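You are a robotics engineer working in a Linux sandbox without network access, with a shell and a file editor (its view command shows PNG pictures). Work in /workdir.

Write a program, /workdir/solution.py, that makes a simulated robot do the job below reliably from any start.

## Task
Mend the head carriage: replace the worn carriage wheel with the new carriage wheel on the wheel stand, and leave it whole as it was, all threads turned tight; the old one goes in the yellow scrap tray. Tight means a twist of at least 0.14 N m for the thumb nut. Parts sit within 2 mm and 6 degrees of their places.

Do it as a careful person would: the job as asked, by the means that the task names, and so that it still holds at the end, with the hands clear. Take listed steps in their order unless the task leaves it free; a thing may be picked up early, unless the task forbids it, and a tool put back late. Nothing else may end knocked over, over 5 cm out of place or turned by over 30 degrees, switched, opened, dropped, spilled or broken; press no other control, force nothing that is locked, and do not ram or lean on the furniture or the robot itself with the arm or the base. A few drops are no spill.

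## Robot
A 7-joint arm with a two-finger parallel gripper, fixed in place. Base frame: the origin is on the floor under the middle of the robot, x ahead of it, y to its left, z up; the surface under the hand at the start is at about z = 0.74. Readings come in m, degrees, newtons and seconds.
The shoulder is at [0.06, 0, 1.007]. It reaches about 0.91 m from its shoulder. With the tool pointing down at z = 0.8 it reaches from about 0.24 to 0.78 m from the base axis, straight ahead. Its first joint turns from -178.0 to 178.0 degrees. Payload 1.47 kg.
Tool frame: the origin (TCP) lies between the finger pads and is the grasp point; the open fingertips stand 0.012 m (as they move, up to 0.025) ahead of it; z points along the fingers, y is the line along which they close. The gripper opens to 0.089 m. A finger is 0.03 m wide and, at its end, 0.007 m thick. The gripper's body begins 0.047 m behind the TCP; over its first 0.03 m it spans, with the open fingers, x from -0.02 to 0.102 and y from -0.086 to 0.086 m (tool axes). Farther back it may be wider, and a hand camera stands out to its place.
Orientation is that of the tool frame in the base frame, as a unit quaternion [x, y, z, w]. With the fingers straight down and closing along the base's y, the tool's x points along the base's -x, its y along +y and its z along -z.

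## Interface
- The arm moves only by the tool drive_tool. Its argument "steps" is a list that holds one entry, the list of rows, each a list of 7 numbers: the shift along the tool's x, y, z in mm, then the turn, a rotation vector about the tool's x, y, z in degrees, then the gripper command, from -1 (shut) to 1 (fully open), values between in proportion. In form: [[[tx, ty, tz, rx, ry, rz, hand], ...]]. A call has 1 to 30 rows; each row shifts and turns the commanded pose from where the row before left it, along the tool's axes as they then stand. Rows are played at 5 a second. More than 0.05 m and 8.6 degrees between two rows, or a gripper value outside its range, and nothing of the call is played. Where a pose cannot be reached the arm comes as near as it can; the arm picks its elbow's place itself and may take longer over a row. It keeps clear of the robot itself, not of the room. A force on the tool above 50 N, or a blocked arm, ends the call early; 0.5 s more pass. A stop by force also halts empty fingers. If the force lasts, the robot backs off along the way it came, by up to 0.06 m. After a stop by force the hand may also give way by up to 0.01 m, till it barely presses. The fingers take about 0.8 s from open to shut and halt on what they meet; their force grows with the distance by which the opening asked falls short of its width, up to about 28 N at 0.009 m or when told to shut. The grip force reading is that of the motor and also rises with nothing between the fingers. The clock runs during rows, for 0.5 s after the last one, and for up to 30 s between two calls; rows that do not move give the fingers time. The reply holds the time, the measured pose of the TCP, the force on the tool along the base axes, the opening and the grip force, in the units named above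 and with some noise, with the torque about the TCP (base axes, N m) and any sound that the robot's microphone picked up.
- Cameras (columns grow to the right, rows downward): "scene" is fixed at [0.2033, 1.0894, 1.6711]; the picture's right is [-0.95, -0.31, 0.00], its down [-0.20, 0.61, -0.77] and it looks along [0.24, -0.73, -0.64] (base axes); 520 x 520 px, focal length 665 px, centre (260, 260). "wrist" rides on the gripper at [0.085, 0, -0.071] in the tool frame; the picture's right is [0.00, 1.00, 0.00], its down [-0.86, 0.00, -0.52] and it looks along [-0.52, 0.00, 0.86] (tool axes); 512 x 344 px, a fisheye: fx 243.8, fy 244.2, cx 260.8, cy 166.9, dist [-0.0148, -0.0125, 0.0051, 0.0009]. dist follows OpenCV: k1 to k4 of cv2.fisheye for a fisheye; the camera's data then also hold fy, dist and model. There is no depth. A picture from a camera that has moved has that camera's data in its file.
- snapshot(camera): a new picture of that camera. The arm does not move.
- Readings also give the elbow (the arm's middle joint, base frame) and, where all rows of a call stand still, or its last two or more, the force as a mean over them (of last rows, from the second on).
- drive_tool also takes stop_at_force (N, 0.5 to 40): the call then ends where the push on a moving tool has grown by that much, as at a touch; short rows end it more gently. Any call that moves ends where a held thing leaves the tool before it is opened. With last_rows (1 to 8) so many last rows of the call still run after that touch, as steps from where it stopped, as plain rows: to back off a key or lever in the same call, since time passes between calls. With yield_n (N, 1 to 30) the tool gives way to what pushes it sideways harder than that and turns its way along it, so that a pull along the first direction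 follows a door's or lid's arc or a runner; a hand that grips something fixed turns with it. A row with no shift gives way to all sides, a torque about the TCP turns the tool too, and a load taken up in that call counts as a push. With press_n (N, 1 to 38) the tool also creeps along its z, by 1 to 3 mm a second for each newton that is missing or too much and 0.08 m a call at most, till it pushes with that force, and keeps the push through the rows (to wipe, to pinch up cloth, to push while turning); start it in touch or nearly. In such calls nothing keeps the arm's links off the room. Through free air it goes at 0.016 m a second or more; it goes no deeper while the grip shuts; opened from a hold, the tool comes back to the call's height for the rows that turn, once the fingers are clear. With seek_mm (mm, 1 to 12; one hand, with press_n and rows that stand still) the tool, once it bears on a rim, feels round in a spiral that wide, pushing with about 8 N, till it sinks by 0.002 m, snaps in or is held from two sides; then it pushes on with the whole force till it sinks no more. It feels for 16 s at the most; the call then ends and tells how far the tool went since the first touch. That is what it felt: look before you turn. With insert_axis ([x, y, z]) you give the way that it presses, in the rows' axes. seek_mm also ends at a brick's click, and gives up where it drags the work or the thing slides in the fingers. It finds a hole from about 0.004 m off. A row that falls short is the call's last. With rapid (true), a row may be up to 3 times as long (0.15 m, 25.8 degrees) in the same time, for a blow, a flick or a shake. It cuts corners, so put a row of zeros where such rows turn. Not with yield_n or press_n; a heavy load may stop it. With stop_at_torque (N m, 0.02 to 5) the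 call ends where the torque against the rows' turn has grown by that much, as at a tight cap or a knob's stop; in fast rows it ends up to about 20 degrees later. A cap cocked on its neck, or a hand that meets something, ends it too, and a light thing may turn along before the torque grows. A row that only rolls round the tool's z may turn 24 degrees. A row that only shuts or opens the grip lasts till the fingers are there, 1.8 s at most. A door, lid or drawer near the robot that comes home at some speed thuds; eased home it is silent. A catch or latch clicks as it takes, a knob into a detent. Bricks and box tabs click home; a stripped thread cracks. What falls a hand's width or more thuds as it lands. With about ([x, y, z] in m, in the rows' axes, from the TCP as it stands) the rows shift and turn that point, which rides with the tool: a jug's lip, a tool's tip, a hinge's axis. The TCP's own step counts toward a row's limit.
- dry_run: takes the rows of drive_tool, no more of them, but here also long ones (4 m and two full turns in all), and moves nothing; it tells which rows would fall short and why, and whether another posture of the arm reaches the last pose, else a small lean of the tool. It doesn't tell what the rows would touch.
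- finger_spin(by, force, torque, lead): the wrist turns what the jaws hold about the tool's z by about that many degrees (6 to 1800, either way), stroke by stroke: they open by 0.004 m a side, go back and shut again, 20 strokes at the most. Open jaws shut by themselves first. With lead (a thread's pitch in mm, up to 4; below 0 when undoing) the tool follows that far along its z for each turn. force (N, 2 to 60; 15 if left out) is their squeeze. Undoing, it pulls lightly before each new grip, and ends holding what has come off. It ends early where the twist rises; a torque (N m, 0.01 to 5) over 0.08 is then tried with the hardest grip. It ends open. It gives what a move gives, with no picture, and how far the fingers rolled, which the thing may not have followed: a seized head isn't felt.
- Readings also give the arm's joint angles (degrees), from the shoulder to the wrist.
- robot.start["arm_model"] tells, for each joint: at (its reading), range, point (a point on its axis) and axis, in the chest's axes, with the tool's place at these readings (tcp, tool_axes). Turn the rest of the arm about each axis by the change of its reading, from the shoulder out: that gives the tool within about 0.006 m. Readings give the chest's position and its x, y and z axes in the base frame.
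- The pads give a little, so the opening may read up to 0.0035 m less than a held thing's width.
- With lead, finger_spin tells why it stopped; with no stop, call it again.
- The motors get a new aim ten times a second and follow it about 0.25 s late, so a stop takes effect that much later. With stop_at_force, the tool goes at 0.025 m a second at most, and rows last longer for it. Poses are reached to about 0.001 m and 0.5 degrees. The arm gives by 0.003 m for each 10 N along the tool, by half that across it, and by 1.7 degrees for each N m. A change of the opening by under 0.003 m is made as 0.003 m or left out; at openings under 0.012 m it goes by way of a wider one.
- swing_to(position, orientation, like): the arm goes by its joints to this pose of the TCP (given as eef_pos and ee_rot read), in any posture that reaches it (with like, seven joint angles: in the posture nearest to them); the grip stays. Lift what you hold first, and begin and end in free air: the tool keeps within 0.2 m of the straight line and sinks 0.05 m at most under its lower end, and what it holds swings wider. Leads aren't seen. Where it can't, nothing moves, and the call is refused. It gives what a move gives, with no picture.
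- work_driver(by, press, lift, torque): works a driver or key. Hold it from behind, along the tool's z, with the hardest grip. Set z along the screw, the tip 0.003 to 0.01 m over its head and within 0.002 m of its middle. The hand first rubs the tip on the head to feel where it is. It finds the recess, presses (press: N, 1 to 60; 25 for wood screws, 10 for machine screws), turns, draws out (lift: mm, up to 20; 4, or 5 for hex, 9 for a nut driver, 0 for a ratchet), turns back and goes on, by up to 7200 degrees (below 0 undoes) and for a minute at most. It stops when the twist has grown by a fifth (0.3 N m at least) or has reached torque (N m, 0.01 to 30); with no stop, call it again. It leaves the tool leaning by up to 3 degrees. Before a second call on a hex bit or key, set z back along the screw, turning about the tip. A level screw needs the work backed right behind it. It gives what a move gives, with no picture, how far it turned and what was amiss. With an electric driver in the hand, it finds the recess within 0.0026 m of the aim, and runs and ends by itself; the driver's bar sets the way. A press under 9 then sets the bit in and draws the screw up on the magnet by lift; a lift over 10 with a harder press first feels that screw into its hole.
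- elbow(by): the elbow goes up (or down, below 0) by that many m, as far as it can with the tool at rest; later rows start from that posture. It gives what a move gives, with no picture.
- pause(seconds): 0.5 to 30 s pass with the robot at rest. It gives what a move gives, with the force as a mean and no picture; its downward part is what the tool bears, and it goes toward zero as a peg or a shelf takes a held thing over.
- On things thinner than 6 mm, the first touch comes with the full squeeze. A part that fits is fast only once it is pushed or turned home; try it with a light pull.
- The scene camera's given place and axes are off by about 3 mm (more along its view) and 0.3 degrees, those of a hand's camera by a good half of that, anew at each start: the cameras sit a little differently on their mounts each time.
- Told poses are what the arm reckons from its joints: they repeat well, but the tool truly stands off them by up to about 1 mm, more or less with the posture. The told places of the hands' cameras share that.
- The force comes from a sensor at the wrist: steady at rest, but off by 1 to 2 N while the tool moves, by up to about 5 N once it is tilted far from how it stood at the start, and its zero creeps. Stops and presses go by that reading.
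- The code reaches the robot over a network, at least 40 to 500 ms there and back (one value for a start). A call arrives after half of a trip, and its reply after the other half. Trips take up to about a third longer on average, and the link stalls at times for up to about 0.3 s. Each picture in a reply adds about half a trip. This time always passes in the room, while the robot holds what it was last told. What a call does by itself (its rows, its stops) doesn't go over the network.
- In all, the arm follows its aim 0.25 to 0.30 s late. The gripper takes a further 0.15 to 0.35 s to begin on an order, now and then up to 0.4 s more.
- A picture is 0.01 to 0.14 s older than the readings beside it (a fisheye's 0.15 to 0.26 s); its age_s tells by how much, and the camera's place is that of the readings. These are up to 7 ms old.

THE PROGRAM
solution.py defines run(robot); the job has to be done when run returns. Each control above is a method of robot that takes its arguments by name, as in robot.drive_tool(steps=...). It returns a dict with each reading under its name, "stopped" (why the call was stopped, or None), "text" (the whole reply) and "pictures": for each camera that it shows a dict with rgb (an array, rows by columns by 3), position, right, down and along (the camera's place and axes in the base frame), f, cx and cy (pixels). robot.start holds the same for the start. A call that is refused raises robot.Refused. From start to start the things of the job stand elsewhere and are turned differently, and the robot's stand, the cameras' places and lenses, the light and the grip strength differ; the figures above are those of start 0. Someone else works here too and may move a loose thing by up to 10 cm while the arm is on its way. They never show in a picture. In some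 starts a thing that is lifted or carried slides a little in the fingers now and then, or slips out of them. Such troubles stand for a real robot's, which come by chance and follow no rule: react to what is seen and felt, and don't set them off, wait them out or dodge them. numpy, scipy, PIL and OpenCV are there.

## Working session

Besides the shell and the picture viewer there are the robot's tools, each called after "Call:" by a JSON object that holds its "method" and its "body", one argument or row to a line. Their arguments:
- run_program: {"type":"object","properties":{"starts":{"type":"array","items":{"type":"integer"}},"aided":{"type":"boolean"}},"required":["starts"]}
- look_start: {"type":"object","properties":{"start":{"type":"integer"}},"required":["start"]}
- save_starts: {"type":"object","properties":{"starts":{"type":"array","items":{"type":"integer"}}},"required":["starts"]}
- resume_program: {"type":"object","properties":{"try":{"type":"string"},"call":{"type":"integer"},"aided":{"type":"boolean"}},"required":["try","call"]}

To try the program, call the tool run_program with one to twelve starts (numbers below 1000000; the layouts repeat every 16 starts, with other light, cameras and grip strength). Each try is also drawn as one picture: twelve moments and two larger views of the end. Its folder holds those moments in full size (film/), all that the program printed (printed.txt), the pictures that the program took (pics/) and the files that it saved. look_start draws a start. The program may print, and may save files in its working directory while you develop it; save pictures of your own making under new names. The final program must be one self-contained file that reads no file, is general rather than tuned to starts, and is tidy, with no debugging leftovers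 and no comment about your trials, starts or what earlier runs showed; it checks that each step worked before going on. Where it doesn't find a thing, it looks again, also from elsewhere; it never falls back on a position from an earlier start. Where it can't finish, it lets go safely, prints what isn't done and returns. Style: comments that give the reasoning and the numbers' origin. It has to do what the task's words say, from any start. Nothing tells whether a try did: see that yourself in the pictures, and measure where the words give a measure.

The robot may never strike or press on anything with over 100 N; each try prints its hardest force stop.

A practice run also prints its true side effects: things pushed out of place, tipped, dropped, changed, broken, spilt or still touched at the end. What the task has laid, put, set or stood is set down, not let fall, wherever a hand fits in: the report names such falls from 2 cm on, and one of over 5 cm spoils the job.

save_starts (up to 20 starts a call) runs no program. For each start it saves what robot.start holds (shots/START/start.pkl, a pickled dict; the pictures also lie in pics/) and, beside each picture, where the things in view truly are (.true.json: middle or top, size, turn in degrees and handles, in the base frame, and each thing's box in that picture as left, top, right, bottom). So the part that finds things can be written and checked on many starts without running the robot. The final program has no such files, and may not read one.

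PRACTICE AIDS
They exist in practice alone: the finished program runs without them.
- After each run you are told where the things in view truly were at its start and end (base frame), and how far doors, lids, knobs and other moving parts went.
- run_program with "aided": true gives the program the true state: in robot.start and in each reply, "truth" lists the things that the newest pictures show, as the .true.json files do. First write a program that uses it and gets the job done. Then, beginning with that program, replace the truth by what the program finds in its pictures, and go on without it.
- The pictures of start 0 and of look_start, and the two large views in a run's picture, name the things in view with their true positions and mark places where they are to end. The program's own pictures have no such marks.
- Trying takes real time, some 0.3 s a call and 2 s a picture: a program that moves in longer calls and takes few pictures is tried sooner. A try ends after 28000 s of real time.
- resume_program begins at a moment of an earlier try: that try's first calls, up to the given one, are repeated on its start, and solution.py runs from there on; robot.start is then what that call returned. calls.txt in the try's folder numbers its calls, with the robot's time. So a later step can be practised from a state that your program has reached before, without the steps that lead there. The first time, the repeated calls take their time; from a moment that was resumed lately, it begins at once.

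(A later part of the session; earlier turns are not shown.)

```bash
cd /workdir; ls; ls runs | tail -20; wc -l dev/src/*.py; cat dev/build.sh; cat dev/log.py
```

```text
dev
pics
runs
shots
solution.py
start0
tmp
017_start0
017_start8
018_start0
018_start13
018_start15
018_start4
018_start7
018_start8
019_start10
019_start12
019_start13
019_start14
019_start15
019_start2
019_start3
019_start4
019_start5
019_start7
019_start8
019_start9
  199 dev/src/a_models.py
  277 dev/src/b_vision.py
  132 dev/src/c_arm.py
   91 dev/src/d_bench.py
  288 dev/src/e_hands.py
  371 dev/src/f_job.py
 1358 total
#!/bin/bash
cd /workdir; cat dev/src/[a-f]_*.py > dev/final.py
if [ "$1" = final ]; then cp dev/final.py solution.py; else cat dev/final.py dev/log.py $1 > solution.py; fi
python3 -c "import ast;ast.parse(open('solution.py').read())" && python3 -c "exec(open('solution.py').read())" && wc -l dev/final.py


# ================= development logging (not part of the program)
import pickle, time, traceback, builtins
np.set_printoptions(precision=4, suppress=True, linewidth=200)
_f=None
def L(*a):
    global _f
    if _f is None: _f=open('log.txt','w')
    _f.write(' '.join(str(x) for x in a)+'\n'); _f.flush()
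def print(*a):
    L('##',*a); builtins.print(*a)
def ps(p): return None if p is None else '%s %s'%(p.position,np.round(angles_of(p.axes),1))
class Proxy:
    def __init__(s,r): s.r=r; s.start=r.start; s.Refused=r.Refused; s.n=0; s.calls=0; s.last=r.start; s.job=None; s.truth=None
    def __getattr__(s,name):
        def call(**kw):
            rep=getattr(s.r,name)(**kw); s.calls+=1
            if 'truth' in rep: s.truth=rep['truth']
            if name=='dry_run':
                if 'would fall short' in rep: L('      dry',rep['would fall short'][:90])
            elif name=='snapshot':
                s.n+=1; j=s.job
                pickle.dump({'pictures':rep['pictures'],'truth':rep.get('truth'),'state':{k:v for k,v in s.last.items() if k not in('pictures','truth')},'white':j.white,'mount':j.mount},open('s%03d.pkl'%s.n,'wb'))
                L('      snap',s.n,'call',s.calls)
            else:
                s.last=rep
                h=Pose(np.array(rep['eef_pos']),Rotation.from_quat(rep['ee_rot']).as_matrix())@TOOL_IN_HAND.inverse()
                o={k:v for k,v in kw.items() if k not in('steps','position','orientation','like')}
                L('      %s%s'%(name[:5],len(kw['steps'][0]) if 'steps' in kw else ''),'c%d'%s.calls,'t%.0f'%rep['time'],ps(h),'F',rep['force'],'Tz',rep['wrist_torque'][2],'w',rep['width'],'j',[round(rep['joint angles'][i]) for i in(2,4,6)],o or '',(rep['stopped'] or '')[:70])
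            return rep
        return call
def _trace(cls,name,post=None):
    f=getattr(cls,name)
    def g(self,*a,**k):
        L('>',name,*[x.name if isinstance(x,Part) else ps(x) if isinstance(x,Pose) else x for x in a]); t=time.process_time()
        r=f(self,*a,**k)
        if post or r is not None: L('<',name,ps(r) if isinstance(r,Pose) else r if not post else post(self,r,*a),'cpu %.1f'%(time.process_time()-t))
        return r
    setattr(cls,name,g)
def _tr(self,part):
    nm={'worn wheel':'worn carriage wheel','new wheel':'carriage wheel'}.get(part.name,part.name)
    ts=[t for t in self.robot.truth or [] if t['name']==nm]
    if not ts: return ''
    t=min(ts,key=lambda t:apart(t['centre'],part.pose.position)); return 'TRUE %s yaw %s tilt %s'%(t['centre'],t['yaw'],t['tilt'])
_trace(Hands,'locate',lambda s,r,p:'%s level %s %s'%(ps(p.pose),p.level,_tr(s,p)))
_trace(Hands,'choose_grasp',lambda s,r,p:'%s %s'%(ps(r[0]),r[1]))
_trace(Hands,'chart_table',lambda s,r:'tray %s'%ps(s.bench.tray))
_trace(Job,'find_carriage',lambda s,r:'%s table %.4f mount %s white %s'%(ps(s.bench.carriage),s.bench.table,s.mount*1000,s.white))
_trace(Job,'reach_for_nut',lambda s,r,p:'seat %s'%ps(p.seat))
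for n in 'pick_up seen_grip carry_over set_down park free_hand'.split(): _trace(Hands,n)
for n in 'sight_carriage find_wheels comes_off unscrew start_thread nut_is_down screw_down tighten take_off_nut take_off_plate scrap_old_wheel aim_at put_on put_on_nut withdraw'.split(): _trace(Job,n)
_init=Job.__init__
def _i(self,robot): robot.job=self; _init(self,robot)
Job.__init__=_i
_run=run
def run(robot):
    p=Proxy(robot)
    try: _run(p)
    except Exception: L(traceback.format_exc()); builtins.print('CRASH',traceback.format_exc()[-400:])
    L('END t',p.last['time'],'calls',p.calls,'snaps',p.n)
```

```bash
cd /workdir; cat dev/src/a_models.py dev/src/b_vision.py
```

```text
"""Replace the worn wheel of the head carriage.

The three thumb nuts are unscrewed and the front plate is lifted off; the worn wheel goes into the
scrap tray and the new one onto its stud; plate and nuts go back and the nuts are tightened.
Every step looks at its part with the wrist camera, acts, and looks again until the part is seen
where it belongs, so a part that was moved or has slipped is simply found and fetched anew.

Lengths are in metres and angles in degrees. The hand's attitude is (yaw, pitch, roll): at zero
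the fingers point down and the camera is on the side away from the robot; positive pitch lowers
the camera. Sizes of the parts and the fingers were measured in rectified camera pictures.
"""
from dataclasses import dataclass, field, replace
from functools import partial
from itertools import chain, islice

import cv2
import numpy as np
from scipy import ndimage
from scipy.optimize import least_squares, minimize
from scipy.spatial.transform import Rotation

UP = np.array([0.0, 0.0, 1.0])


class Mishap(Exception):
    """A step went wrong in a way that is worth another attempt."""


class GiveUp(Exception):
    """The job cannot be finished."""


# ---------------------------------------------------------------------------------- geometry

def rotation(yaw=0.0, pitch=0.0, roll=0.0):
    return Rotation.from_euler("ZYX", [yaw, pitch, roll], degrees=True).as_matrix()


def angles_of(axes):
    return Rotation.from_matrix(axes).as_euler("ZYX", degrees=True)


def wrap(angle):
    return (angle + 180.0) % 360.0 - 180.0


def heading(vector):
    return np.degrees(np.arctan2(vector[1], vector[0]))


def apart(a, b):
    """Horizontal distance."""
    return np.linalg.norm(np.asarray(a)[..., :2] - np.asarray(b)[..., :2], axis=-1)


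def at_height(point, z):
    return np.array([point[0], point[1], z])


@dataclass
class Pose:
    position: np.ndarray
    axes: np.ndarray = field(default_factory=partial(np.eye, 3))

    def apply(self, points):
        return np.asarray(points) @ self.axes.T + self.position

    def __matmul__(self, other):
        return Pose(self.apply(other.position), self.axes @ other.axes)

    def inverse(self):
        return Pose(-self.position @ self.axes, self.axes.T)

    def shifted(self, shift):
        return Pose(self.position + shift, self.axes)

    def at_height(self, z):
        return Pose(at_height(self.position, z), self.axes)

    def towards(self, other, share):
        """The pose on the way to another; the yaw never passes 180, where the wrist has its stops."""
        first, last = angles_of(self.axes), angles_of(other.axes)
        return Pose(self.position + share * (other.position - self.position),
                    rotation(*(first + share * (last - first))))

    def way_to(self, other, step, turn):
        """Poses up to the other one that lie at most `step` and `turn` apart."""
        count = max(np.linalg.norm(other.position - self.position) / step,
                    abs(angles_of(other.axes) - angles_of(self.axes)).sum() / turn)
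        return [self.towards(other, share) for share in np.linspace(0, 1, int(count) + 2)[1:]]

    @property
    def z(self):
        return self.position[2]

    @property
    def yaw(self):
        return heading(self.axes[:, 0])

    @property
    def tilt(self):
        return np.degrees(np.arccos(np.clip(self.axes[2, 2], -1.0, 1.0)))


def prism(corners, radius, low, high):
    """Points up to 4 mm apart on both rims of a prism whose outline rounds the given corners."""
    turn = np.linspace(0.0, 2 * np.pi, 24, endpoint=False)
    circle = radius * np.column_stack([np.cos(turn), np.sin(turn)])
    hull = cv2.convexHull(np.float32([corner + circle for corner in corners]).reshape(-1, 2))[:, 0]
    rim = np.vstack([np.linspace(a, b, 1 + int(apart(a, b) / 0.004), endpoint=False)
                     for a, b in zip(hull, np.roll(hull, -1, axis=0))])
    return np.vstack([np.column_stack([rim, np.full(len(rim), z)]) for z in (low, high)])


def cylinder(radius, low, high):
    return prism([(0.0, 0.0)], radius, low, high)


def box(half_x, half_y, low, high):
    return prism([(x, y) for x in (-half_x, half_x) for y in (-half_y, half_y)], 1e-4, low, high)


def level_grid(centre, counts, step, yaw=0.0):
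    """Points of a horizontal grid that reaches `counts` steps to either side of the centre."""
    x, y = np.meshgrid(*(np.arange(-n, n + 1) * step for n in counts), indexing="ij")
    return Pose(centre, rotation(yaw)).apply(np.stack([x, y, np.zeros_like(x)], axis=-1))


# ------------------------------------------------------------------------------------- parts

MARK_STEP = 0.0004  # grid of the rectified pictures in which marks are matched: under one pixel


def ring_pattern(radii_mm, shades, centres=((0.0, 0.0),)):
    """Picture of rings round the centres with the given shade at each radius; NaN at other radii."""
    count = round((radii_mm[-1] / 1000 + np.max(centres)) / MARK_STEP)
    grid = level_grid(np.zeros(3), (count, count), MARK_STEP)
    radius = np.min([apart(grid, centre) for centre in centres], axis=0) * 1000
    return np.float32(np.interp(radius, radii_mm, shades, left=np.nan, right=np.nan))


@dataclass(eq=False)
class Kind:
    """A kind of part, in a frame whose origin is the grasp point and whose z is up in use."""
    colour: str
    solids: list                # convex solids as (points, 1 if they show the colour, else 0)
    width: float = 0.0          # between the pads
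    mark: np.ndarray = None     # pattern on the top face that pins down the position
    mark_z: float = 0.0

    def __post_init__(self):
        self.points = np.vstack([points for points, _ in self.solids])
        self.bottom = self.points[:, 2].min()
        self.radius = apart(self.points, (0.0, 0.0)).max()


# The studs in the frame of the front plate: the rear pair, then the one at the apex.
STUDS = np.array([[0.023, -0.028, 0.0], [0.023, 0.028, 0.0], [-0.038, 0.0, 0.0]])
BORE = cylinder(0.0026, 0.0, 0.0)

# The marks: the nut's dark bore, the bearing's two bright races, the two screws on the block.
NUT = Kind("gold", [(cylinder(0.0055, -0.0093, -0.0047), 1), (cylinder(0.0123, -0.0047, 0.0047), 1)],
           0.024, ring_pattern([0, 2.0, 3.2, 5.5], [0.3, 0, 1, 1]), 0.0047)
UPTURNED = Pose((NUT.mark_z + NUT.bottom) * UP, rotation(0, 180))  # a nut with its collar for a top
WHEEL = Kind("", [(cylinder(0.012, -0.005, 0.005), 1)], 0.024,
             ring_pattern([2.4, 3.7, 5.2, 5.9, 7.4, 8.6, 9.6], [0.3, 0.9, 0.1, 0.1, 1, 0.35, 0.15]), 0.005)
# A worn tyre looks dark or light by the way the light falls, so its mark leaves the tyre out.
WORN_WHEEL = replace(WHEEL, mark=ring_pattern([2.4, 3.7, 5.2, 5.9, 7.4, 8.4], [0.3, 0.9, 0, 0, 1, 0.6]))
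WHEELS = (WHEEL, WORN_WHEEL)
PLATE = Kind("red", [(STUDS - 0.0195 * UP, 1),                       # its spacers
                     (prism(STUDS[:, :2], 0.012, -0.013, -0.010), 1),
                     (box(0.011, 0.009, -0.010, 0.007), 0)],         # the black block on it
             0.018, ring_pattern([0, 2.0, 3.4, 6.0], [1, 1, 0, 0], [(-0.006, 0), (0.006, 0)]), 0.008)
TRAY = Kind("yellow", [(prism([(x, y) for x in (-0.044, 0.044) for y in (-0.054, 0.054)],
                              0.006, 0.0, 0.025), 1)])
STAND = Kind("green", [(box(0.025, 0.025, 0.0, 0.004), 1)])

# Heights over the table of the parts' grasp points when they are in place, and of the studs' tips.
NUT_SEAT, WHEEL_SEAT, PLATE_SEAT, STUD_TIP = 0.0428, 0.019, 0.0435, 0.039
WHEEL_ON_STAND, TRAY_FLOOR = 0.017, 0.004

# What stays of the carriage, over the table under the plate's origin: base, back plate and studs.
CARRIAGE = [box(0.049, 0.048, 0.0, 0.004) - [0.0085, 0.0, 0.0], prism(STUDS[:, :2], 0.012, 0.0, 0.012),
            *(stud + cylinder(0.003, 0.0, STUD_TIP) for stud in STUDS)]
CARRIAGE_RADIUS = 0.075  # with its fixing tabs


@dataclass(eq=False)
class Part:
    name: str
    kind: Kind
    pose: Pose                  # as last seen, or where it was last let go of
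    seat: Pose = None           # its place on the carriage
    seated: bool = True         # known to be on its stud, from where nobody can have moved it
    level: bool = True          # lies flat on something of known height
    lost: bool = False          # has left the fingers and has not been seen since
    blocked_yaws: list = field(default_factory=list)  # at which the fingers could not get round it


# ------------------------------------------------------------------------------------ vision

# Hue range (degrees) and least saturation of each colour, once the table is made neutral grey.
# Brass has a hue of 39 and the tray of 48; saturations are half of what the surfaces show.
COLOURS = {"gold": (24, 43.5, 0.37), "yellow": (44, 62, 0.4), "red": (-15, 15, 0.5),
           "green": (110, 160, 0.28)}
MARK_MATCH = 0.45    # a mark in plain view correlates by 0.7 to 0.95, other things by up to 0.44
OUTLINE_MATCH = 0.6  # a part in plain view fills its outline by 0.8 to 0.98
WORN_SHADE = 0.4     # against the table, a sound black tyre has 0.15 to 0.3, a worn grey one 0.5 to 0.7


class View:
    """A picture of the wrist camera together with the camera's model."""

    def __init__(self, picture, white, mount, fingers_open):
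        self.rgb = np.float32(picture["rgb"] / white)
        self.grey = self.rgb.mean(axis=2)
        self.colourless = cv2.blur(np.ptp(self.rgb, axis=2), (15, 15)) < 0.22
        self.focal = np.array([picture["f"], picture["fy"]])
        self.centre = np.array([picture["cx"], picture["cy"]])
        self.distortion = np.asarray(picture["dist"])
        u, _, vt = np.linalg.svd(np.column_stack([picture[k] for k in ("right", "down", "along")]))
        self.told = Pose(np.asarray(picture["position"], float), u @ vt)
        self.remount(mount)
        self.maps = {}
        # The fingers fill the picture from 25 rows under its centre, but for the gap between open
        # ones; the lens leaves the corners black.
        rows, columns = np.indices(self.grey.shape) - self.centre[::-1, None, None]
        gap = fingers_open & (abs(columns) < 70) & (rows < 120)
        self.seen = np.float32(((rows < 25) | gap) & (np.hypot(rows, columns) < 245))

    def remount(self, mount):
        """Correct the told camera pose by a shift and a rotation vector in the camera's frame."""
        self.pose = self.told @ Pose(mount[:3], Rotation.from_rotvec(mount[3:]).as_matrix())

    def project(self, points):
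        local = (np.asarray(points) - self.pose.position) @ self.pose.axes
        radius = np.hypot(local[..., 0], local[..., 1]) + 1e-12
        angle = np.arctan2(radius, local[..., 2])
        bent = angle * np.polyval([*self.distortion[::-1], 1.0], angle * angle)
        return local[..., :2] * (bent / radius)[..., None] * self.focal + self.centre

    def sample(self, image, points):
        pixels = np.float32(self.project(points))
        return cv2.remap(image, pixels[..., 0], pixels[..., 1], cv2.INTER_LINEAR)

    def ignore(self, part):
        """Blank out a known part, so that it is not taken for a like one."""
        outline = self.project(part.pose.apply(1.1 * part.kind.points))
        cv2.fillConvexPoly(self.seen, cv2.convexHull(np.int32(outline.round())), 0)
        self.maps.clear()

    def evidence(self, colour):
        """Per pixel: 1 where the colour shows, -1 where another does, 0 where there is no telling."""
        if colour not in self.maps:
            hue, saturation, value = cv2.split(
                cv2.cvtColor(cv2.GaussianBlur(self.rgb, (0, 0), 0.8), cv2.COLOR_RGB2HSV))
            low, high, least = COLOURS[colour]
            shows = ((hue - low) % 360 < high - low) & (saturation > least) & (value > 0.15)
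            result = np.float32(np.where(shows, 1, -1))
            # Glare clips the red channel first, which turns brass a paler yellow than the tray, then white.
            glare = (value > 1.15) & (self.rgb[..., 1] > 0.7 * value) & (saturation < 0.69)
            if colour == "gold":
                result[glare] = saturation[glare] > 0.2
                surround = cv2.morphologyEx(value, cv2.MORPH_CLOSE, np.ones((13, 13), np.uint8))
                result[value < 0.55 * surround] = -1  # the bore
            elif colour == "red":
                result[glare | (self.evidence("gold") > 0)] = 0  # nuts may hide the plate's corners
            self.maps[colour] = result * self.seen
        return self.maps[colour]

    def overlap(self, kind, pose):
        """Evidence summed over the pixels that the part would colour, and their number."""
        solids = list(kind.solids)
        if kind is NUT:
            facing = (self.pose.position - pose.position) @ pose.axes[:, 2] > 0
            solids.append((BORE + UP * (NUT.mark_z if facing else NUT.bottom), 0))
        outlines = [self.project(pose.apply(points)) for points, _ in solids]
        size = np.array(self.grey.shape[::-1])
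        low = np.clip(np.vstack(outlines).min(axis=0), 0, size - 1).astype(int)
        high = np.clip(np.vstack(outlines).max(axis=0) + 2, low + 1, size).astype(int)
        # Drawn at three times the resolution, so that the sum changes smoothly with the pose.
        canvas = np.zeros(3 * (high - low)[::-1], np.uint8)
        for outline, (_, shows) in zip(outlines, solids):
            corners = np.int32(((outline - low) * 3 + 1) * 16)
            cv2.fillConvexPoly(canvas, cv2.convexHull(corners), 255 * shows, shift=4)
        cover = cv2.resize(canvas, tuple(high - low), interpolation=cv2.INTER_AREA) / np.float32(255)
        found = self.evidence(kind.colour)[low[1]:high[1], low[0]:high[0]]
        return float((cover * found).sum()), float((cover * abs(found)).sum())

    def blob_scores(self, kind, places):
        """On a level grid: how much more of the part's colour shows within its size than round it."""
        size = kind.radius / apart(places[0, 0], places[0, 1])
        shows = np.maximum(self.sample(self.evidence(kind.colour), places), 0)
        return cv2.GaussianBlur(shows, (0, 0), 0.4 * size) - cv2.GaussianBlur(shows, (0, 0), 1.2 * size)

    def mark_scores(self, kind, pose, reach):
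        """Correlation with the part's mark for level shifts of up to `reach`, and the shifted places."""
        margin = len(kind.mark) // 2
        grid = level_grid(pose.position, [round(reach / MARK_STEP) + margin] * 2, MARK_STEP, pose.yaw)
        patch = self.sample(self.grey, grid + kind.mark_z * UP)
        # A faint checker keeps blank patches from correlating by chance.
        patch += 0.015 * (np.indices(patch.shape).sum(axis=0) % 2 * 2 - 1)
        counts = np.isfinite(kind.mark)
        if kind in WHEELS:  # a stud may stand out of it, and hide a strip that points away from the camera
            away = heading(pose.position - self.pose.position)
            offsets = level_grid(np.zeros(3), [margin] * 2, MARK_STEP, pose.yaw - away)
            counts &= (offsets[..., 0] < 0) | (abs(offsets[..., 1]) > 0.004)
        scores = cv2.matchTemplate(patch, np.nan_to_num(kind.mark), cv2.TM_CCOEFF_NORMED, mask=np.uint8(counts))
        return scores, grid[margin:-margin, margin:-margin]

    def seen_mark_scores(self, kind, pose, reach):
        """The same, with nothing counted that belongs to the fingers or to an ignored part."""
        scores, places = self.mark_scores(kind, pose, reach)
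        # Wheels have no colour, unlike the tray's corners and the carriage's tabs, which resemble their mark.
        possible = self.seen * self.colourless if kind in WHEELS else self.seen
        return scores * self.sample(possible, places + kind.mark_z * UP), places

    def find_mark(self, kind, pose, reach=0.006):
        """Where the level part lies, near the given pose and at its height; None if it does not."""
        scores, places = self.mark_scores(kind, pose, reach)
        peak = places[np.unravel_index(scores.argmax(), scores.shape)]
        if scores.max() < MARK_MATCH or apart(peak, pose.position) > reach - MARK_STEP:
            return None
        weights = np.maximum(scores - 0.85 * scores.max(), 0) * (apart(places, peak) < 0.002)
        return np.tensordot(weights, places, 2) / weights.sum()

    def candidates(self, kind, centre, reach):
        """Places round `centre`, and at its height, where the picture may show such a part; best first."""
        if kind in WHEELS:
            (scores, places), least = self.seen_mark_scores(kind, Pose(centre), reach), MARK_MATCH
        else:
            places = level_grid(centre, [round(reach / 0.002)] * 2, 0.002)
            scores, least = self.blob_scores(kind, places), 0.2  # a whole part scores about 0.6
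        found = []
        while scores.max() > least and len(found) < 6:
            found.append(places[np.unravel_index(scores.argmax(), scores.shape)])
            scores[apart(places, found[-1]) < 1.6 * kind.radius] = least
        return found

    def uprightness(self, nut):
        """Positive if a flat nut is the right way up: upturned, its disc lies lower under the bore."""
        found = self.find_mark(NUT, nut)
        if found is None:
            return 0.0
        return self.overlap(NUT, Pose(found))[0] - self.overlap(NUT, Pose(found) @ UPTURNED)[0]

    def tyre_shade(self, position):
        return float(np.median(self.sample(self.grey, [position + cylinder(0.010, 0.004, 0.004)])))

    def bare_table(self, places):
        """Which places of a grid on the table show nothing but its even grey top."""
        smooth = cv2.GaussianBlur(self.rgb, (0, 0), 1.2) + 0.02
        colourful = smooth.min(axis=2) < 0.85 * smooth.max(axis=2)
        edges = cv2.morphologyEx(np.log(smooth.mean(axis=2)), cv2.MORPH_GRADIENT, np.ones((3, 3))) > 0.07
        plain = self.sample(self.seen * ~(colourful | edges), places) > 0.9
        # Walls, floor and paper are plain as well, but edges part them from the table.
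        plain = cv2.erode(np.uint8(plain), np.ones((3, 3)))
        _, labels = cv2.connectedComponents(plain, connectivity=4)
        middle = labels[apart(places, places.mean(axis=(0, 1))) < 0.15]
        return labels == np.bincount(middle, minlength=2)[1:].argmax() + 1


def fit_outline(views, kind, start, table, free, rounds):
    """Pose whose outline best covers the part's colour, with the evidence for it and its match.

    `free` indexes what may change among x, y, z and the turns about these axes.
    """
    def varied(base, values):
        change = np.zeros(6)
        change[free] = values
        turn = Rotation.from_rotvec(change[3:] / kind.radius).as_matrix()
        return Pose(base.position + change[:3], turn @ base.axes)

    def cost(values):
        trial = varied(pose, values)
        sunk = max(table - 0.001 - trial.apply(kind.points)[:, 2].min(), 0.0)
        return 30 * sunk - sum(view.overlap(kind, trial)[0] for view in views) / area

    pose = start
    area = sum(view.overlap(kind, start)[1] for view in views) + 1.0
    for size in 0.3 * kind.radius * 0.4 ** np.arange(rounds):
        simplex = np.vstack([np.zeros(len(free)), size * np.eye(len(free))])
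        pose = varied(pose, minimize(cost, simplex[0], method="Nelder-Mead", options={
            "initial_simplex": simplex, "xatol": size / 25, "fatol": 1.0}).x)
    found, expected = np.sum([view.overlap(kind, pose) for view in views], axis=0)
    return pose, found, found / max(expected, 0.5 * area)


def best_outline(views, kind, starts, table, free):
    """The best fit that the starting poses lead to, or None if even that is a poor match."""
    rough = sorted((fit_outline(views, kind, start, table, free, 1) for start in starts),
                   key=lambda fit: -fit[1])
    pose, _, match = max((fit_outline(views, kind, fit[0], table, free, 3) for fit in rough[:3]),
                         key=lambda fit: fit[1])
    return pose if match > OUTLINE_MATCH else None


def likely_turns(views, kind, position):
    """The level poses at the position that suit the pictures best."""
    return sorted((Pose(position, rotation(yaw)) for yaw in range(-180, 180, 20)),
                  key=lambda pose: -sum(view.overlap(kind, pose)[0] for view in views))[:6]


def fit_level(views, kind, position, table):
    """Pose of a part that stands level at the height of `position`; one view will do."""
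    return best_outline(views, kind, likely_turns(views, kind, position), table, [0, 1, 5])


def fit_mark(views, kind, place, reach, heights):
    """Pose of a level part from where its mark coincides in several views, or None."""
    best, found = MARK_MATCH, None
    for z in heights:
        matches = [view.seen_mark_scores(kind, Pose(at_height(place, z)), reach) for view in views]
        # Something may hide the mark from one side, so the poorest view counts less.
        scores = np.average(np.sort([scores for scores, _ in matches], axis=0), axis=0,
                            weights=[0.3] + [1.0] * (len(views) - 1))
        if scores.max() > best:
            best = scores.max()
            found = Pose(matches[0][1][np.unravel_index(scores.argmax(), scores.shape)])
    return found


def fit_part(views, kind, place, table):
    """Pose of the part near `place`, however it lies, from several views; None if there is none."""
    if kind in WHEELS:  # they always fall flat, as their tread is a narrow ridge
        return fit_mark(views, kind, place, 0.02, table + np.arange(0.003, 0.046, 0.001))
    # Where the views agree on the colour gives a first position, whatever the part lies on.
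    cloud = np.stack([level_grid(at_height(place, table + z), (24, 24), kind.radius / 8)
                      for z in np.arange(0.005, 0.055, 0.005)])
    agreed = np.sum([[view.blob_scores(kind, layer) for layer in cloud] for view in views], axis=0)
    if agreed.max() < 0.25 * len(views):  # no more than the corner of something larger would give
        return None
    middle = cloud[np.unravel_index(agreed.argmax(), agreed.shape)]
    if kind is PLATE:
        return best_outline(views, PLATE, likely_turns(views, PLATE, middle + 0.01 * UP), table, range(6))
    attitudes = [(0, 0), (0, 180)] + [(yaw, 75) for yaw in range(0, 360, 60)]
    pose = best_outline(views, NUT, [Pose(middle, rotation(*a)) for a in attitudes], table, range(6))
    if pose is None or 22 < pose.tilt < 158:  # the outline leaves the tilt open by about 15 degrees
        return pose
    flat = fit_mark(views, NUT, pose.position, 0.006, pose.z + np.arange(-0.008, 0.012, 0.001))
    if flat is None or sum(view.uprightness(flat) for view in views) >= 0:
        return flat
    return flat @ UPTURNED


def fit_mount(views, plate):
    """Error of the camera's mounting and the plate's exact pose, from the nuts' bores in several views.

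    Turning the hand moves the camera's error round with it, which tells it from the plate's.
    """
    nuts = STUDS + (NUT_SEAT - PLATE_SEAT) * UP
    sightings = []
    for view in views:
        for nut in nuts:
            found = view.find_mark(NUT, Pose(plate.apply(nut)), 0.008)
            if found is not None:
                sightings.append((view, nut + NUT.mark_z * UP, view.project(found + NUT.mark_z * UP)))

    def moved(values):
        return Pose(plate.position + [*values[6:8], 0.0], rotation(plate.yaw + values[8]))

    def misfit(values):
        for view in views:
            view.remount(values[:6])
        pixels = [view.project(moved(values).apply(bore)) - pixel for view, bore, pixel in sightings]
        # Scaled by what is to be expected: half a pixel, and the mount's stated 2 mm and 0.2 degrees.
        return np.concatenate([np.ravel(pixels) / 0.5, values[:3] / 0.002, values[3:6] / np.radians(0.2)])

    if len(sightings) <= 2 * len(views):
        raise Mishap("the thumb nuts are not in sight")
    result = least_squares(misfit, np.zeros(9), loss="soft_l1", x_scale=[0.002] * 8 + [1.0])
    if np.median(abs(result.fun)) > 2:
        raise Mishap("the views of the carriage do not agree")
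    return result.x[:6], moved(result.x)
```

```bash
cd /workdir; cat dev/src/c_arm.py dev/src/d_bench.py
```

```text
# --------------------------------------------------------------------------------------- arm

SHOULDER = np.array([0.06, 0.0, 1.007])
EASY_REACH = (0.32, 0.68)  # from the shoulder, where the hand can point down at any yaw
WIDE_OPEN, SHUT = 0.0887, 0.0
FINGERTIP = 0.0032  # by which the fingertips reach past the grasp point when they are 30 mm apart
# The hand's frame has z up and its origin, the grasp point, 21 mm ahead of the TCP: the parts are low.
TOOL_IN_HAND = Pose(0.021 * UP, np.diag([1.0, -1.0, -1.0]))
YAW_LIMIT = 150     # against the arm's own bearing; the last joint's stops lie a little beyond


def bearing(point):
    return heading(point - SHOULDER)


def row_pose(row):
    return Pose(np.array(row[:3]) / 1000, Rotation.from_rotvec(row[3:6], degrees=True).as_matrix())


def hand_points(opening):
    """The undersides of pads, finger ribs, knuckles, body and wrist in the hand's frame."""
    def patch(xs, ys, z):
        return [(x, side * y, z) for x in xs for y in ys for side in (-1, 1)]

    inner = opening / 2
    return np.array(patch(np.linspace(-0.015, 0.015, 11), inner + np.array([0.0, 0.0035, 0.007]), -FINGERTIP)
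                    + patch(np.linspace(-0.015, 0.015, 7), inner + np.array([0.010, 0.014]), 0.006)
                    + patch(np.linspace(-0.015, 0.015, 4), inner + np.array([0.025, 0.04]), 0.035)
                    + patch(np.linspace(-0.02, 0.11, 8), np.linspace(0.01, 0.086, 5), 0.068)
                    + sum((patch([-0.045], [0.01, 0.04], z) for z in np.arange(0.1, 0.25, 0.02)), []))


class Arm:
    """Moves the hand, and keeps track of where it was sent and of whether it still holds its part."""

    def __init__(self, robot):
        self.robot = robot
        self.opening = WIDE_OPEN
        self.holding = False
        self.note(robot.start)
        self.aim = self.hand

    def note(self, reply):
        self.reading = reply
        tool = Pose(np.array(reply["eef_pos"]), Rotation.from_quat(reply["ee_rot"]).as_matrix())
        self.hand = tool @ TOOL_IN_HAND.inverse()

    @property
    def empty(self):
        """Whether the fingers have met: no part is under 14 mm thick."""
        return self.reading["width"] < 0.010

    def row(self, sink=0.0, turn=0.0, opening=None):
        """A row that goes down the tool's axis and turns clockwise about it."""
        opening = self.opening if opening is None else opening
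        return [0.0, 0.0, round(sink * 1000, 1), 0.0, 0.0, float(turn), 2 * opening / WIDE_OPEN - 1]

    def rows_through(self, goals, step, turn=8.0):
        rows, tool = [], self.aim @ TOOL_IN_HAND
        for start, goal in zip([self.aim, *goals], goals):
            for pose in start.way_to(goal, step, turn):
                # The robot takes shifts to 0.1 mm; rounding here lets the next row make up for it.
                change = tool.inverse() @ pose @ TOOL_IN_HAND
                rows.append(np.round(change.position * 1000, 1).tolist()
                            + Rotation.from_matrix(change.axes).as_rotvec(degrees=True).round(2).tolist()
                            + self.row()[6:])
                tool = tool @ row_pose(rows[-1])
        return rows

    def play(self, rows, **options):
        """Play the rows; False if they were cut short."""
        for first in range(0, len(rows), 30):
            batch = rows[first:first + 30]
            self.note(self.robot.drive_tool(steps=[batch], **options))
            tool = self.aim @ TOOL_IN_HAND
            for row in batch:
                tool = tool @ row_pose(row)
            self.aim = tool @ TOOL_IN_HAND.inverse()
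            short = self.reading["stopped"] or np.linalg.norm(self.aim.position - self.hand.position) > 0.008
            if short or "press_n" in options:
                self.aim = self.hand
            if self.holding and (self.empty or "left the tool" in str(self.reading["stopped"])):
                self.holding = False
                raise Mishap("the part slipped out of the fingers")
            if short:
                return False
        return True

    def move(self, *goals, step=0.04):
        """Go through free air. The row at rest lets the pictures, which lag, catch up."""
        if not self.play(self.rows_through(goals, step) + [self.row()]):
            raise Mishap("the arm did not get to where it was sent")
        # Half of the difference is friction in the joints, the other half is worth making up for.
        self.aim = self.aim.towards(self.hand, 0.5)

    def settle(self, goal):
        """Get as near to the pose as the joints' friction allows."""
        for _ in range(3):
            self.move(goal)
            error = goal.inverse() @ self.hand
            if np.linalg.norm(error.position) < 0.0004 and abs(error.yaw) < 0.3:
                return
            self.aim = self.hand

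    def feel(self, goal, step, force):
        """Go towards the pose until something pushes back; True if it did."""
        return not self.play(self.rows_through([goal], step), stop_at_force=force)

    def fingers(self, opening):
        self.opening = opening
        self.holding = self.holding and opening == SHUT
        self.play([self.row()])

    def reaches(self, *goals):
        if any(abs(wrap(goal.yaw - bearing(goal.position))) > YAW_LIMIT or abs(goal.yaw) > 170
               for goal in goals):
            return False
        return "would fall short" not in self.robot.dry_run(steps=[self.rows_through(goals, 0.3, 45)])

    def swing(self, goal):
        """Go by the joints into a plain posture: elbow up, forearm in the arm's plane."""
        tool = goal @ TOOL_IN_HAND
        self.note(self.robot.swing_to(position=tool.position.tolist(),
                                      orientation=Rotation.from_matrix(tool.axes).as_quat().tolist(),
                                      like=[float(bearing(goal.position)), 10, 0, 110, 0, 60, 0]))
        self.aim = self.hand

    @property
    def twisted(self):
        return max(abs(self.reading["joint angles"][joint]) for joint in (2, 4)) > 35


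# ------------------------------------------------------------------------------------- bench

class Bench:
    """What is known of the table and the things on it, as maps round the carriage."""
    CELL, CELLS = 0.002, 220

    def __init__(self, table):
        self.table = table
        self.carriage = None        # the pose of the front plate when it is in place
        self.tray = None
        self.parts = []
        self.places = self.room = self.surveyed = None

    def chart(self, view):
        self.places = level_grid(at_height(self.carriage.position, self.table), [self.CELLS] * 2, self.CELL)
        bare = view.bare_table(self.places)
        self.room = ndimage.distance_transform_edt(bare) * self.CELL
        # The table with the small things that stand on it; beyond may be something tall like the leaflet.
        grown = ndimage.distance_transform_edt(~bare) * self.CELL < 0.04
        self.surveyed = ndimage.distance_transform_edt(ndimage.binary_fill_holes(grown)) * self.CELL > 0.04
        self.tray = self.find_tray(view, self.carriage.position, 0.45) or self.tray

    def find_tray(self, view, near, reach):
        for place in view.candidates(TRAY, at_height(near, self.table + 0.012), reach):
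            pose = fit_level([view], TRAY, at_height(place, self.table), self.table)
            if pose is not None:
                return pose
        return None

    def cells(self, points):
        """Index into the maps."""
        index = np.round((np.asarray(points)[..., :2] - self.places[0, 0, :2]) / self.CELL).astype(int)
        return tuple(np.moveaxis(np.clip(index, 0, 2 * self.CELLS), -1, 0))

    def heights(self, without):
        """Maps of the top of everything but one part: as it is, and widened by 4 mm."""
        solids = [self.carriage.at_height(self.table).apply(points) for points in CARRIAGE]
        solids += [part.pose.apply(points) for part in self.parts if part is not without and not part.lost
                   for points, _ in part.kind.solids]
        tops = np.full(self.room.shape, self.table, np.float32)
        for points in sorted(solids, key=lambda points: points[:, 2].max()):
            outline = cv2.convexHull(np.int32(np.column_stack(self.cells(points)[::-1])))
            cv2.fillConvexPoly(tops, outline, float(points[:, 2].max()))
        if self.tray is not None:
            rim = self.tray.apply(TRAY.points)
            np.maximum.at(tops, self.cells(rim), rim[:, 2])
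        return tops, cv2.dilate(tops, cv2.getStructuringElement(cv2.MORPH_ELLIPSE, (5, 5)))

    def crowding(self, heights, hand, opening):
        """A cost for the hand's pose: 0 if clear, about 1 if close to something, far more if in it."""
        points = hand.apply(hand_points(opening))
        cells = self.cells(points)
        inside, close = (np.clip((tops[cells] - points[:, 2]) / 0.002, 0, 1).sum() for tops in heights)
        return inside + 0.15 * close + 0.03 * (~self.surveyed[cells]).sum()

    def clear_height(self, heights, start, goal, points):
        """Height at which the hand, with these points riding on it, passes 5 mm over everything."""
        lift = []
        for pose in start.at_height(0.0).way_to(goal.at_height(0.0), 0.004, 4.0):
            passing = pose.apply(points)
            # Loose things may have been moved into the way; the tallest of them has 27 mm.
            lift.append((np.maximum(heights[1][self.cells(passing)], self.table + 0.028) - passing[:, 2]).max())
        return max(lift) + 0.005

    def free_spots(self, radius, near, without=None):
        """Places on the bare table with that much room round them, nearest first."""
        reach = apart(self.places, SHOULDER)
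        free = (self.room > radius) & (reach > EASY_REACH[0]) & (reach < EASY_REACH[1])
        for part in self.parts:
            if part is not without and not part.lost:
                free &= apart(self.places, part.pose.position) > radius + part.kind.radius
        scores = np.where(free, -apart(self.places, near), -np.inf)
        spots = []
        while np.isfinite(scores.max()) and len(spots) < 12:
            spots.append(self.places[np.unravel_index(scores.argmax(), scores.shape)])
            scores[apart(self.places, spots[-1]) < 0.04] = -np.inf
        return spots

    def occupy(self, place):
        self.room = np.minimum(self.room, apart(self.places, place))

    def safe_to_visit(self, place):
        """Over the known table, or at least not behind the carriage."""
        return (self.surveyed[self.cells(place)]
                or 0.25 < apart(place, SHOULDER) < apart(self.carriage.position, SHOULDER))

    def in_tray(self, position):
        x, y, z = self.tray.inverse().apply(position)
        return abs(x) < 0.044 and abs(y) < 0.054 and z < 0.02
```

```bash
cd /workdir; cat dev/src/e_hands.py
```

```text
# -------------------------------------------------------------------------- finding and handling

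FINGER_ROOM = 0.010           # by which the fingers open wider than a part
PITCH_RANGE = (-60.0, 17.0)   # beyond it the wrist or the camera meets the table


def grasp_options(part):
    """Ways to grip a part, as (cost, the part's pose, the hand's pose); cost 0 for a straight grip."""
    pose, options = part.pose, []
    if part.kind is PLATE:
        # Across the block. Closing pads straighten a roll, so half of it is enough for the hand.
        for turn in (0, 180):
            yaw, pitch, roll = angles_of(pose.axes @ rotation(turn))
            for lean, share in ((0, 1.0), (0, 0.5), (-20, 1.0)):
                options.append((turn / 60 + abs(lean) / 10 + 1 - share,
                                rotation(yaw, pitch, share * roll) @ rotation(turn),
                                rotation(yaw, min(pitch + lean, PITCH_RANGE[1]), share * roll)))
    elif 22 <= pose.tilt < 150:
        # A nut on its side is best taken with its top to the camera, from where the hand can tip it up.
        top = heading(pose.axes[:, 2])
        options = [(cost, rotation(top, pose.tilt), rotation(top + turn, lean)) for cost, turn, lean in (
            (0.5, 0, PITCH_RANGE[1] * (pose.tilt > 60)), (1, 0, 0), (2, 180, 0), (4, 90, 0), (4, -90, 0))]
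    else:
        # Round parts. A lean adds reach, and for an upturned nut it adds to the way it can be tipped.
        leans = ((0.5, PITCH_RANGE[1]), (2, 0)) if pose.tilt >= 150 else ((0, 0), (2, -20))
        options = [(cost, rotation(yaw, 180 * (pose.tilt >= 150)), rotation(yaw, lean))
                   for cost, lean in leans for yaw in range(-170, 171, 10)]
    # The pads are wider than the parts, so close to something else they have to grip off centre.
    return [(cost + abs(shift) * 300, Pose(pose.position, own), Pose(pose.position + shift * axes[:, 0], axes))
            for cost, own, axes in options for shift in (0.0, -0.007, 0.007)]


class Hands:
    """Finds, picks up, carries and sets down the parts."""

    def __init__(self, robot):
        self.robot = robot
        self.arm = Arm(robot)
        self.bench = Bench(0.74)    # the table's stated height, until it has been touched
        self.white = None
        self.mount = np.zeros(6)
        self.overview = None
        self.held = None
        self.grip = None            # the held part's pose in the hand

    # ---- looking

    def view(self):
        picture = self.robot.snapshot(camera="wrist")["pictures"]["wrist"]
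        if self.white is None:      # the middle of the first picture is mostly table
            self.white = np.median(picture["rgb"][80:190, 100:420].reshape(-1, 3), axis=0)
        return View(picture, self.white, self.mount, self.arm.opening == WIDE_OPEN)

    def travel(self, goal, opening):
        """Take the empty hand to the pose, passing 20 mm over the carriage's highest point."""
        arm, safe = self.arm, self.bench.table + 0.075
        if arm.aim.z < safe - 0.002:
            arm.move(arm.aim.at_height(safe), step=0.02)
        arm.opening = opening
        arm.move(*([goal.at_height(safe)] if goal.z < safe else []), goal)

    def chart_table(self):
        """Look straight down from 0.39 m, which shows the table from 0.2 m before the carriage on."""
        centre = self.bench.carriage.position
        axes = rotation(bearing(centre), -25)
        pose = Pose(at_height(centre - 0.15 * rotation(bearing(centre))[:, 0], self.bench.table + 0.27), axes)
        self.travel(pose, WIDE_OPEN)
        if self.arm.twisted:
            self.arm.swing(pose)
            self.arm.move(pose)
        self.overview = self.view()
        self.bench.chart(self.overview)

    def viewpoints(self, place):
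        """Up to three poses over the place, turned so that the camera sees it from well different sides."""
        heights, options, chosen = self.bench.heights(None), [], []
        over = SHOULDER + np.clip(apart(place, SHOULDER), *EASY_REACH) * rotation(bearing(place))[:, 0]
        for turn in range(-120, 121, 20):
            pose = Pose(at_height(over, self.bench.table + 0.09), rotation(bearing(place) + turn))
            options.append((self.bench.crowding(heights, pose, 0.03) + abs(turn) / 100, pose))
        for _, pose in sorted(options, key=lambda option: option[0]):
            if all(abs(pose.yaw - other.yaw) > 75 for other in chosen) and self.arm.reaches(pose):
                chosen.append(pose)
                yield pose
                if len(chosen) == 3:
                    return

    def view_from(self, pose, part=None):
        self.travel(pose, WIDE_OPEN)
        view = self.view()
        self.ignore_others(view, part)
        return view

    def ignore_others(self, view, part):
        for other in self.bench.parts:
            if part is not None and other is not part and other.kind.colour == part.kind.colour and not other.lost:
                view.ignore(other)

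    def places_to_search(self, part):
        """Where the part was last; where the overview hints at it; then all round, as far as it may roll."""
        last = part.pose.position
        yield last
        self.chart_table()
        self.ignore_others(self.overview, part)
        hint = STAND if part.kind is WHEEL else part.kind
        hints = self.overview.candidates(hint, at_height(last, self.bench.table + 0.008), 0.2)
        ring = level_grid(last, (2, 2), 0.1).reshape(-1, 3)
        for place in hints + sorted(ring, key=lambda place: apart(place, last))[1:21]:
            if self.bench.safe_to_visit(place):
                yield place

    def sightings(self, part):
        """Places at which a single picture seems to show the part."""
        found = []
        for centre in self.places_to_search(part):
            for viewpoint in islice(self.viewpoints(centre), 1):
                view = self.view_from(viewpoint, part)
                places = [place for z in (0.008, 0.02) for place in
                          view.candidates(part.kind, at_height(centre, self.bench.table + z), 0.12)]
                for place in sorted(places, key=lambda place: apart(place, part.pose.position)):
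                    if self.bench.safe_to_visit(place) and all(apart(place, other) > 0.015 for other in found):
                        found.append(place)
                        yield place

    def locate(self, part):
        """Find the part, and with it how it lies. It may be moved during a search, so there are two."""
        if self.arm.twisted:
            self.chart_table()
        for place in chain(self.sightings(part), self.sightings(part)):
            views = [self.view_from(pose, part) for pose in self.viewpoints(place)]
            pose = fit_part(views, part.kind, place, self.bench.table) if len(views) > 1 else None
            if pose is not None and (part.kind not in WHEELS or (part.kind is WORN_WHEEL) == (
                    np.median([view.tyre_shade(pose.position) for view in views]) > WORN_SHADE)):
                self.record(part, pose)
                return
        raise GiveUp(f"the {part.name} is nowhere to be seen")

    def record(self, part, pose):
        """Take over a measured pose; a part that lies flat on something known gets that exact height."""
        table, rests = self.bench.table, []
        if apart(pose.position, part.seat.position) < 0.003:
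            rests = [part.seat.z]
        elif apart(pose.position, self.bench.carriage.position) > CARRIAGE_RADIUS:
            rests = [table - part.kind.bottom] + [table + WHEEL_ON_STAND] * (part.kind is WHEEL)
        # The pictures give the height to about 4 mm and the tilt to about 5 degrees.
        rests = [z for z in rests if abs(z - pose.z) < 0.0055 and pose.tilt < 8]
        part.pose = Pose(at_height(pose.position, rests[0]), rotation(pose.yaw)) if rests else pose
        part.level, part.lost = bool(rests), False

    # ---- gripping

    def cheapest_in_reach(self, options, what):
        """Of options that begin with a cost and a pose of the hand, the best that the arm can come down to."""
        for option in sorted(options, key=lambda option: option[0]):
            if self.arm.reaches(option[1].shifted(0.05 * UP), option[1]):
                return option
        raise GiveUp(f"{what} is out of reach")

    def choose_grasp(self, part):
        """The least crowded grasp in reach; also whether it holds the part straight and in its middle."""
        heights, ranked = self.bench.heights(part), []
        for cost, own, hand in grasp_options(part):
            lowest = hand.apply(hand_points(part.kind.width))[:, 2].min()
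            hand = hand.shifted(max(self.bench.table + 0.001 - lowest, 0.0) * UP)
            blocked = sum(abs(wrap(2 * (hand.yaw - yaw))) < 70 for yaw in part.blocked_yaws)
            ranked.append((cost + self.bench.crowding(heights, hand, part.kind.width + FINGER_ROOM)
                           + 5 * blocked + abs(wrap(hand.yaw - bearing(hand.position))) / 200, hand, own, cost))
        _, hand, part.pose, cost = self.cheapest_in_reach(ranked, f"the {part.name}")
        return hand, cost == 0 and part.level

    def reach_for(self, part, hand, opening):
        """Put the open fingers round the part, after a last look from 30 mm off."""
        arm = self.arm
        self.travel(hand.shifted(0.03 * hand.axes[:, 2]), opening)
        if part.level and not (part.kind in WHEELS and part.seated):  # a stud may hide a wheel's mark
            found = self.view().find_mark(part.kind, part.pose)
            if found is None:
                part.seated = False
                raise Mishap(f"the {part.name} is no longer where it was")
            hand = hand.shifted(found - part.pose.position)
            part.pose = Pose(found, part.pose.axes)
        arm.settle(hand.shifted(0.02 * hand.axes[:, 2]))
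        if arm.feel(hand, 0.002, 5):
            if np.linalg.norm(arm.hand.position - hand.position) > 0.004:
                part.blocked_yaws.append(hand.yaw)
                raise Mishap(f"the fingers met something beside the {part.name}")
            arm.move(arm.hand.shifted(0.0012 * UP))  # closing fingers must not scrape

    def close_on(self, part):
        arm = self.arm
        arm.fingers(SHUT)
        if arm.empty:
            part.seated = False
            raise Mishap(f"the fingers missed the {part.name}")
        self.held, arm.holding = part, True
        part.seated, part.blocked_yaws = False, []
        grip = arm.hand.inverse() @ part.pose
        self.grip = Pose(grip.position * [1, 0, 1], grip.axes)  # the pads centre it between them

    def seen_grip(self):
        """The held part's pose in the hand as the camera sees it, taking its height to be unchanged."""
        found = self.view().find_mark(self.held.kind, self.arm.hand @ self.grip)
        return None if found is None else Pose(self.arm.hand.inverse().apply(found), self.grip.axes)

    def pick_up(self, part):
        """Grip the part; True if it is held so straight, and is so well seen, that it can be fitted."""
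        hand, straight = self.choose_grasp(part)
        self.reach_for(part, hand, part.kind.width + FINGER_ROOM)
        self.close_on(part)
        if not straight or abs(self.arm.reading["width"] - part.kind.width) > 0.003:
            return False
        self.grip = Pose(self.grip.position)
        seen = self.seen_grip()
        self.grip = seen or self.grip
        return seen is not None

    # ---- carrying

    def carry_over(self, hand):
        """Lift the held part straight up, no higher than the way needs, and take it to above the pose."""
        arm, part = self.arm, self.held
        outline = self.grip.apply(part.kind.points * [1, 1, 0] + part.kind.bottom * UP)
        points = np.vstack([outline, self.grip.apply(part.kind.points), hand_points(part.kind.width)])
        z = max(self.bench.clear_height(self.bench.heights(part), arm.aim, hand, points), hand.z + 0.006)
        if arm.aim.z < z and arm.feel(arm.aim.at_height(z), 0.003, 12):
            raise Mishap(f"the {part.name} is stuck")
        arm.move(hand.at_height(max(z, arm.aim.z)), step=0.02)

    def let_go(self):
        part, self.held = self.held, None
        part.pose = self.arm.hand @ self.grip
        self.arm.fingers(part.kind.width + FINGER_ROOM)

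    def set_down(self, hand):
        """Lower the held part until it rests, which it should with the hand at about this pose."""
        arm = self.arm
        # Fast while well clear, then at 5 mm a second, so that the stop comes within about a millimetre.
        if arm.feel(hand.shifted(0.008 * UP), 0.004, 4):
            self.bench.occupy(hand.position)
            raise Mishap("something stands in the way")
        if not arm.feel(hand.shifted(-0.012 * UP), 0.001, 3):
            raise Mishap("there is nothing to set the part down on")
        self.let_go()

    def resting_pose(self, spot, axes, floor):
        """The hand's pose at which the held part, or else a finger, touches the floor at the spot."""
        points = np.vstack([self.grip.apply(self.held.kind.points), hand_points(self.held.kind.width)])
        return Pose(at_height(spot - axes @ self.grip.position, floor - (points @ axes.T)[:, 2].min()), axes)

    def park(self):
        """Set the held part down on a free spot close by, as upright as the hand can turn it."""
        bench, part, options = self.bench, self.held, []
        heights = bench.heights(part)
        # The pitch that undoes the part's tilt; a nut that is tipped to within 40 degrees falls upright.
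        x, y, z = top = self.grip.axes[:, 2]
        tilt = 180 if z < -0.85 else 0 if abs(y) > 0.7 else np.degrees(np.arctan2(x, z))
        pitch = np.clip(-tilt, *PITCH_RANGE)
        front = top if abs(z) < 0.8 else self.grip.axes[:, 0]
        here = self.arm.hand
        for spot in bench.free_spots(part.kind.radius + (0.02 if part.kind is PLATE else 0.03), here.position, part):
            for yaw in range(-135, 136, 15):
                hand = self.resting_pose(spot, rotation(bearing(spot) + yaw, pitch), bench.table)
                # It should end turned so that it is easy to take again. A hand that leans far is
                # best turned sideways, where it does not fold the wrist against the forearm.
                turned = abs(wrap(heading(hand.axes @ front) - bench.carriage.yaw))
                awkward = abs(abs(yaw) - 90) / 30 + abs(hand.yaw - here.yaw) / 200 if pitch < -30 else turned / 200
                options.append((bench.crowding(heights, hand, part.kind.width + FINGER_ROOM) + awkward
                                + 20 * apart(spot, here.position), hand))
        _, hand = self.cheapest_in_reach(options, f"a place for the {part.name}")
        self.carry_over(hand)
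        self.set_down(hand)

    def free_hand(self):
        """After a mishap: put down what is still held, or note where it was lost."""
        for _ in range(4):
            if self.held is None or not self.arm.holding:
                break
            try:
                self.park()
            except Mishap as mishap:
                print(f"Putting it down: {mishap}.")
        if self.held is not None:
            self.held.lost = True
            self.let_go()
        elif self.arm.opening == SHUT:
            self.arm.fingers(NUT.width + FINGER_ROOM)
```

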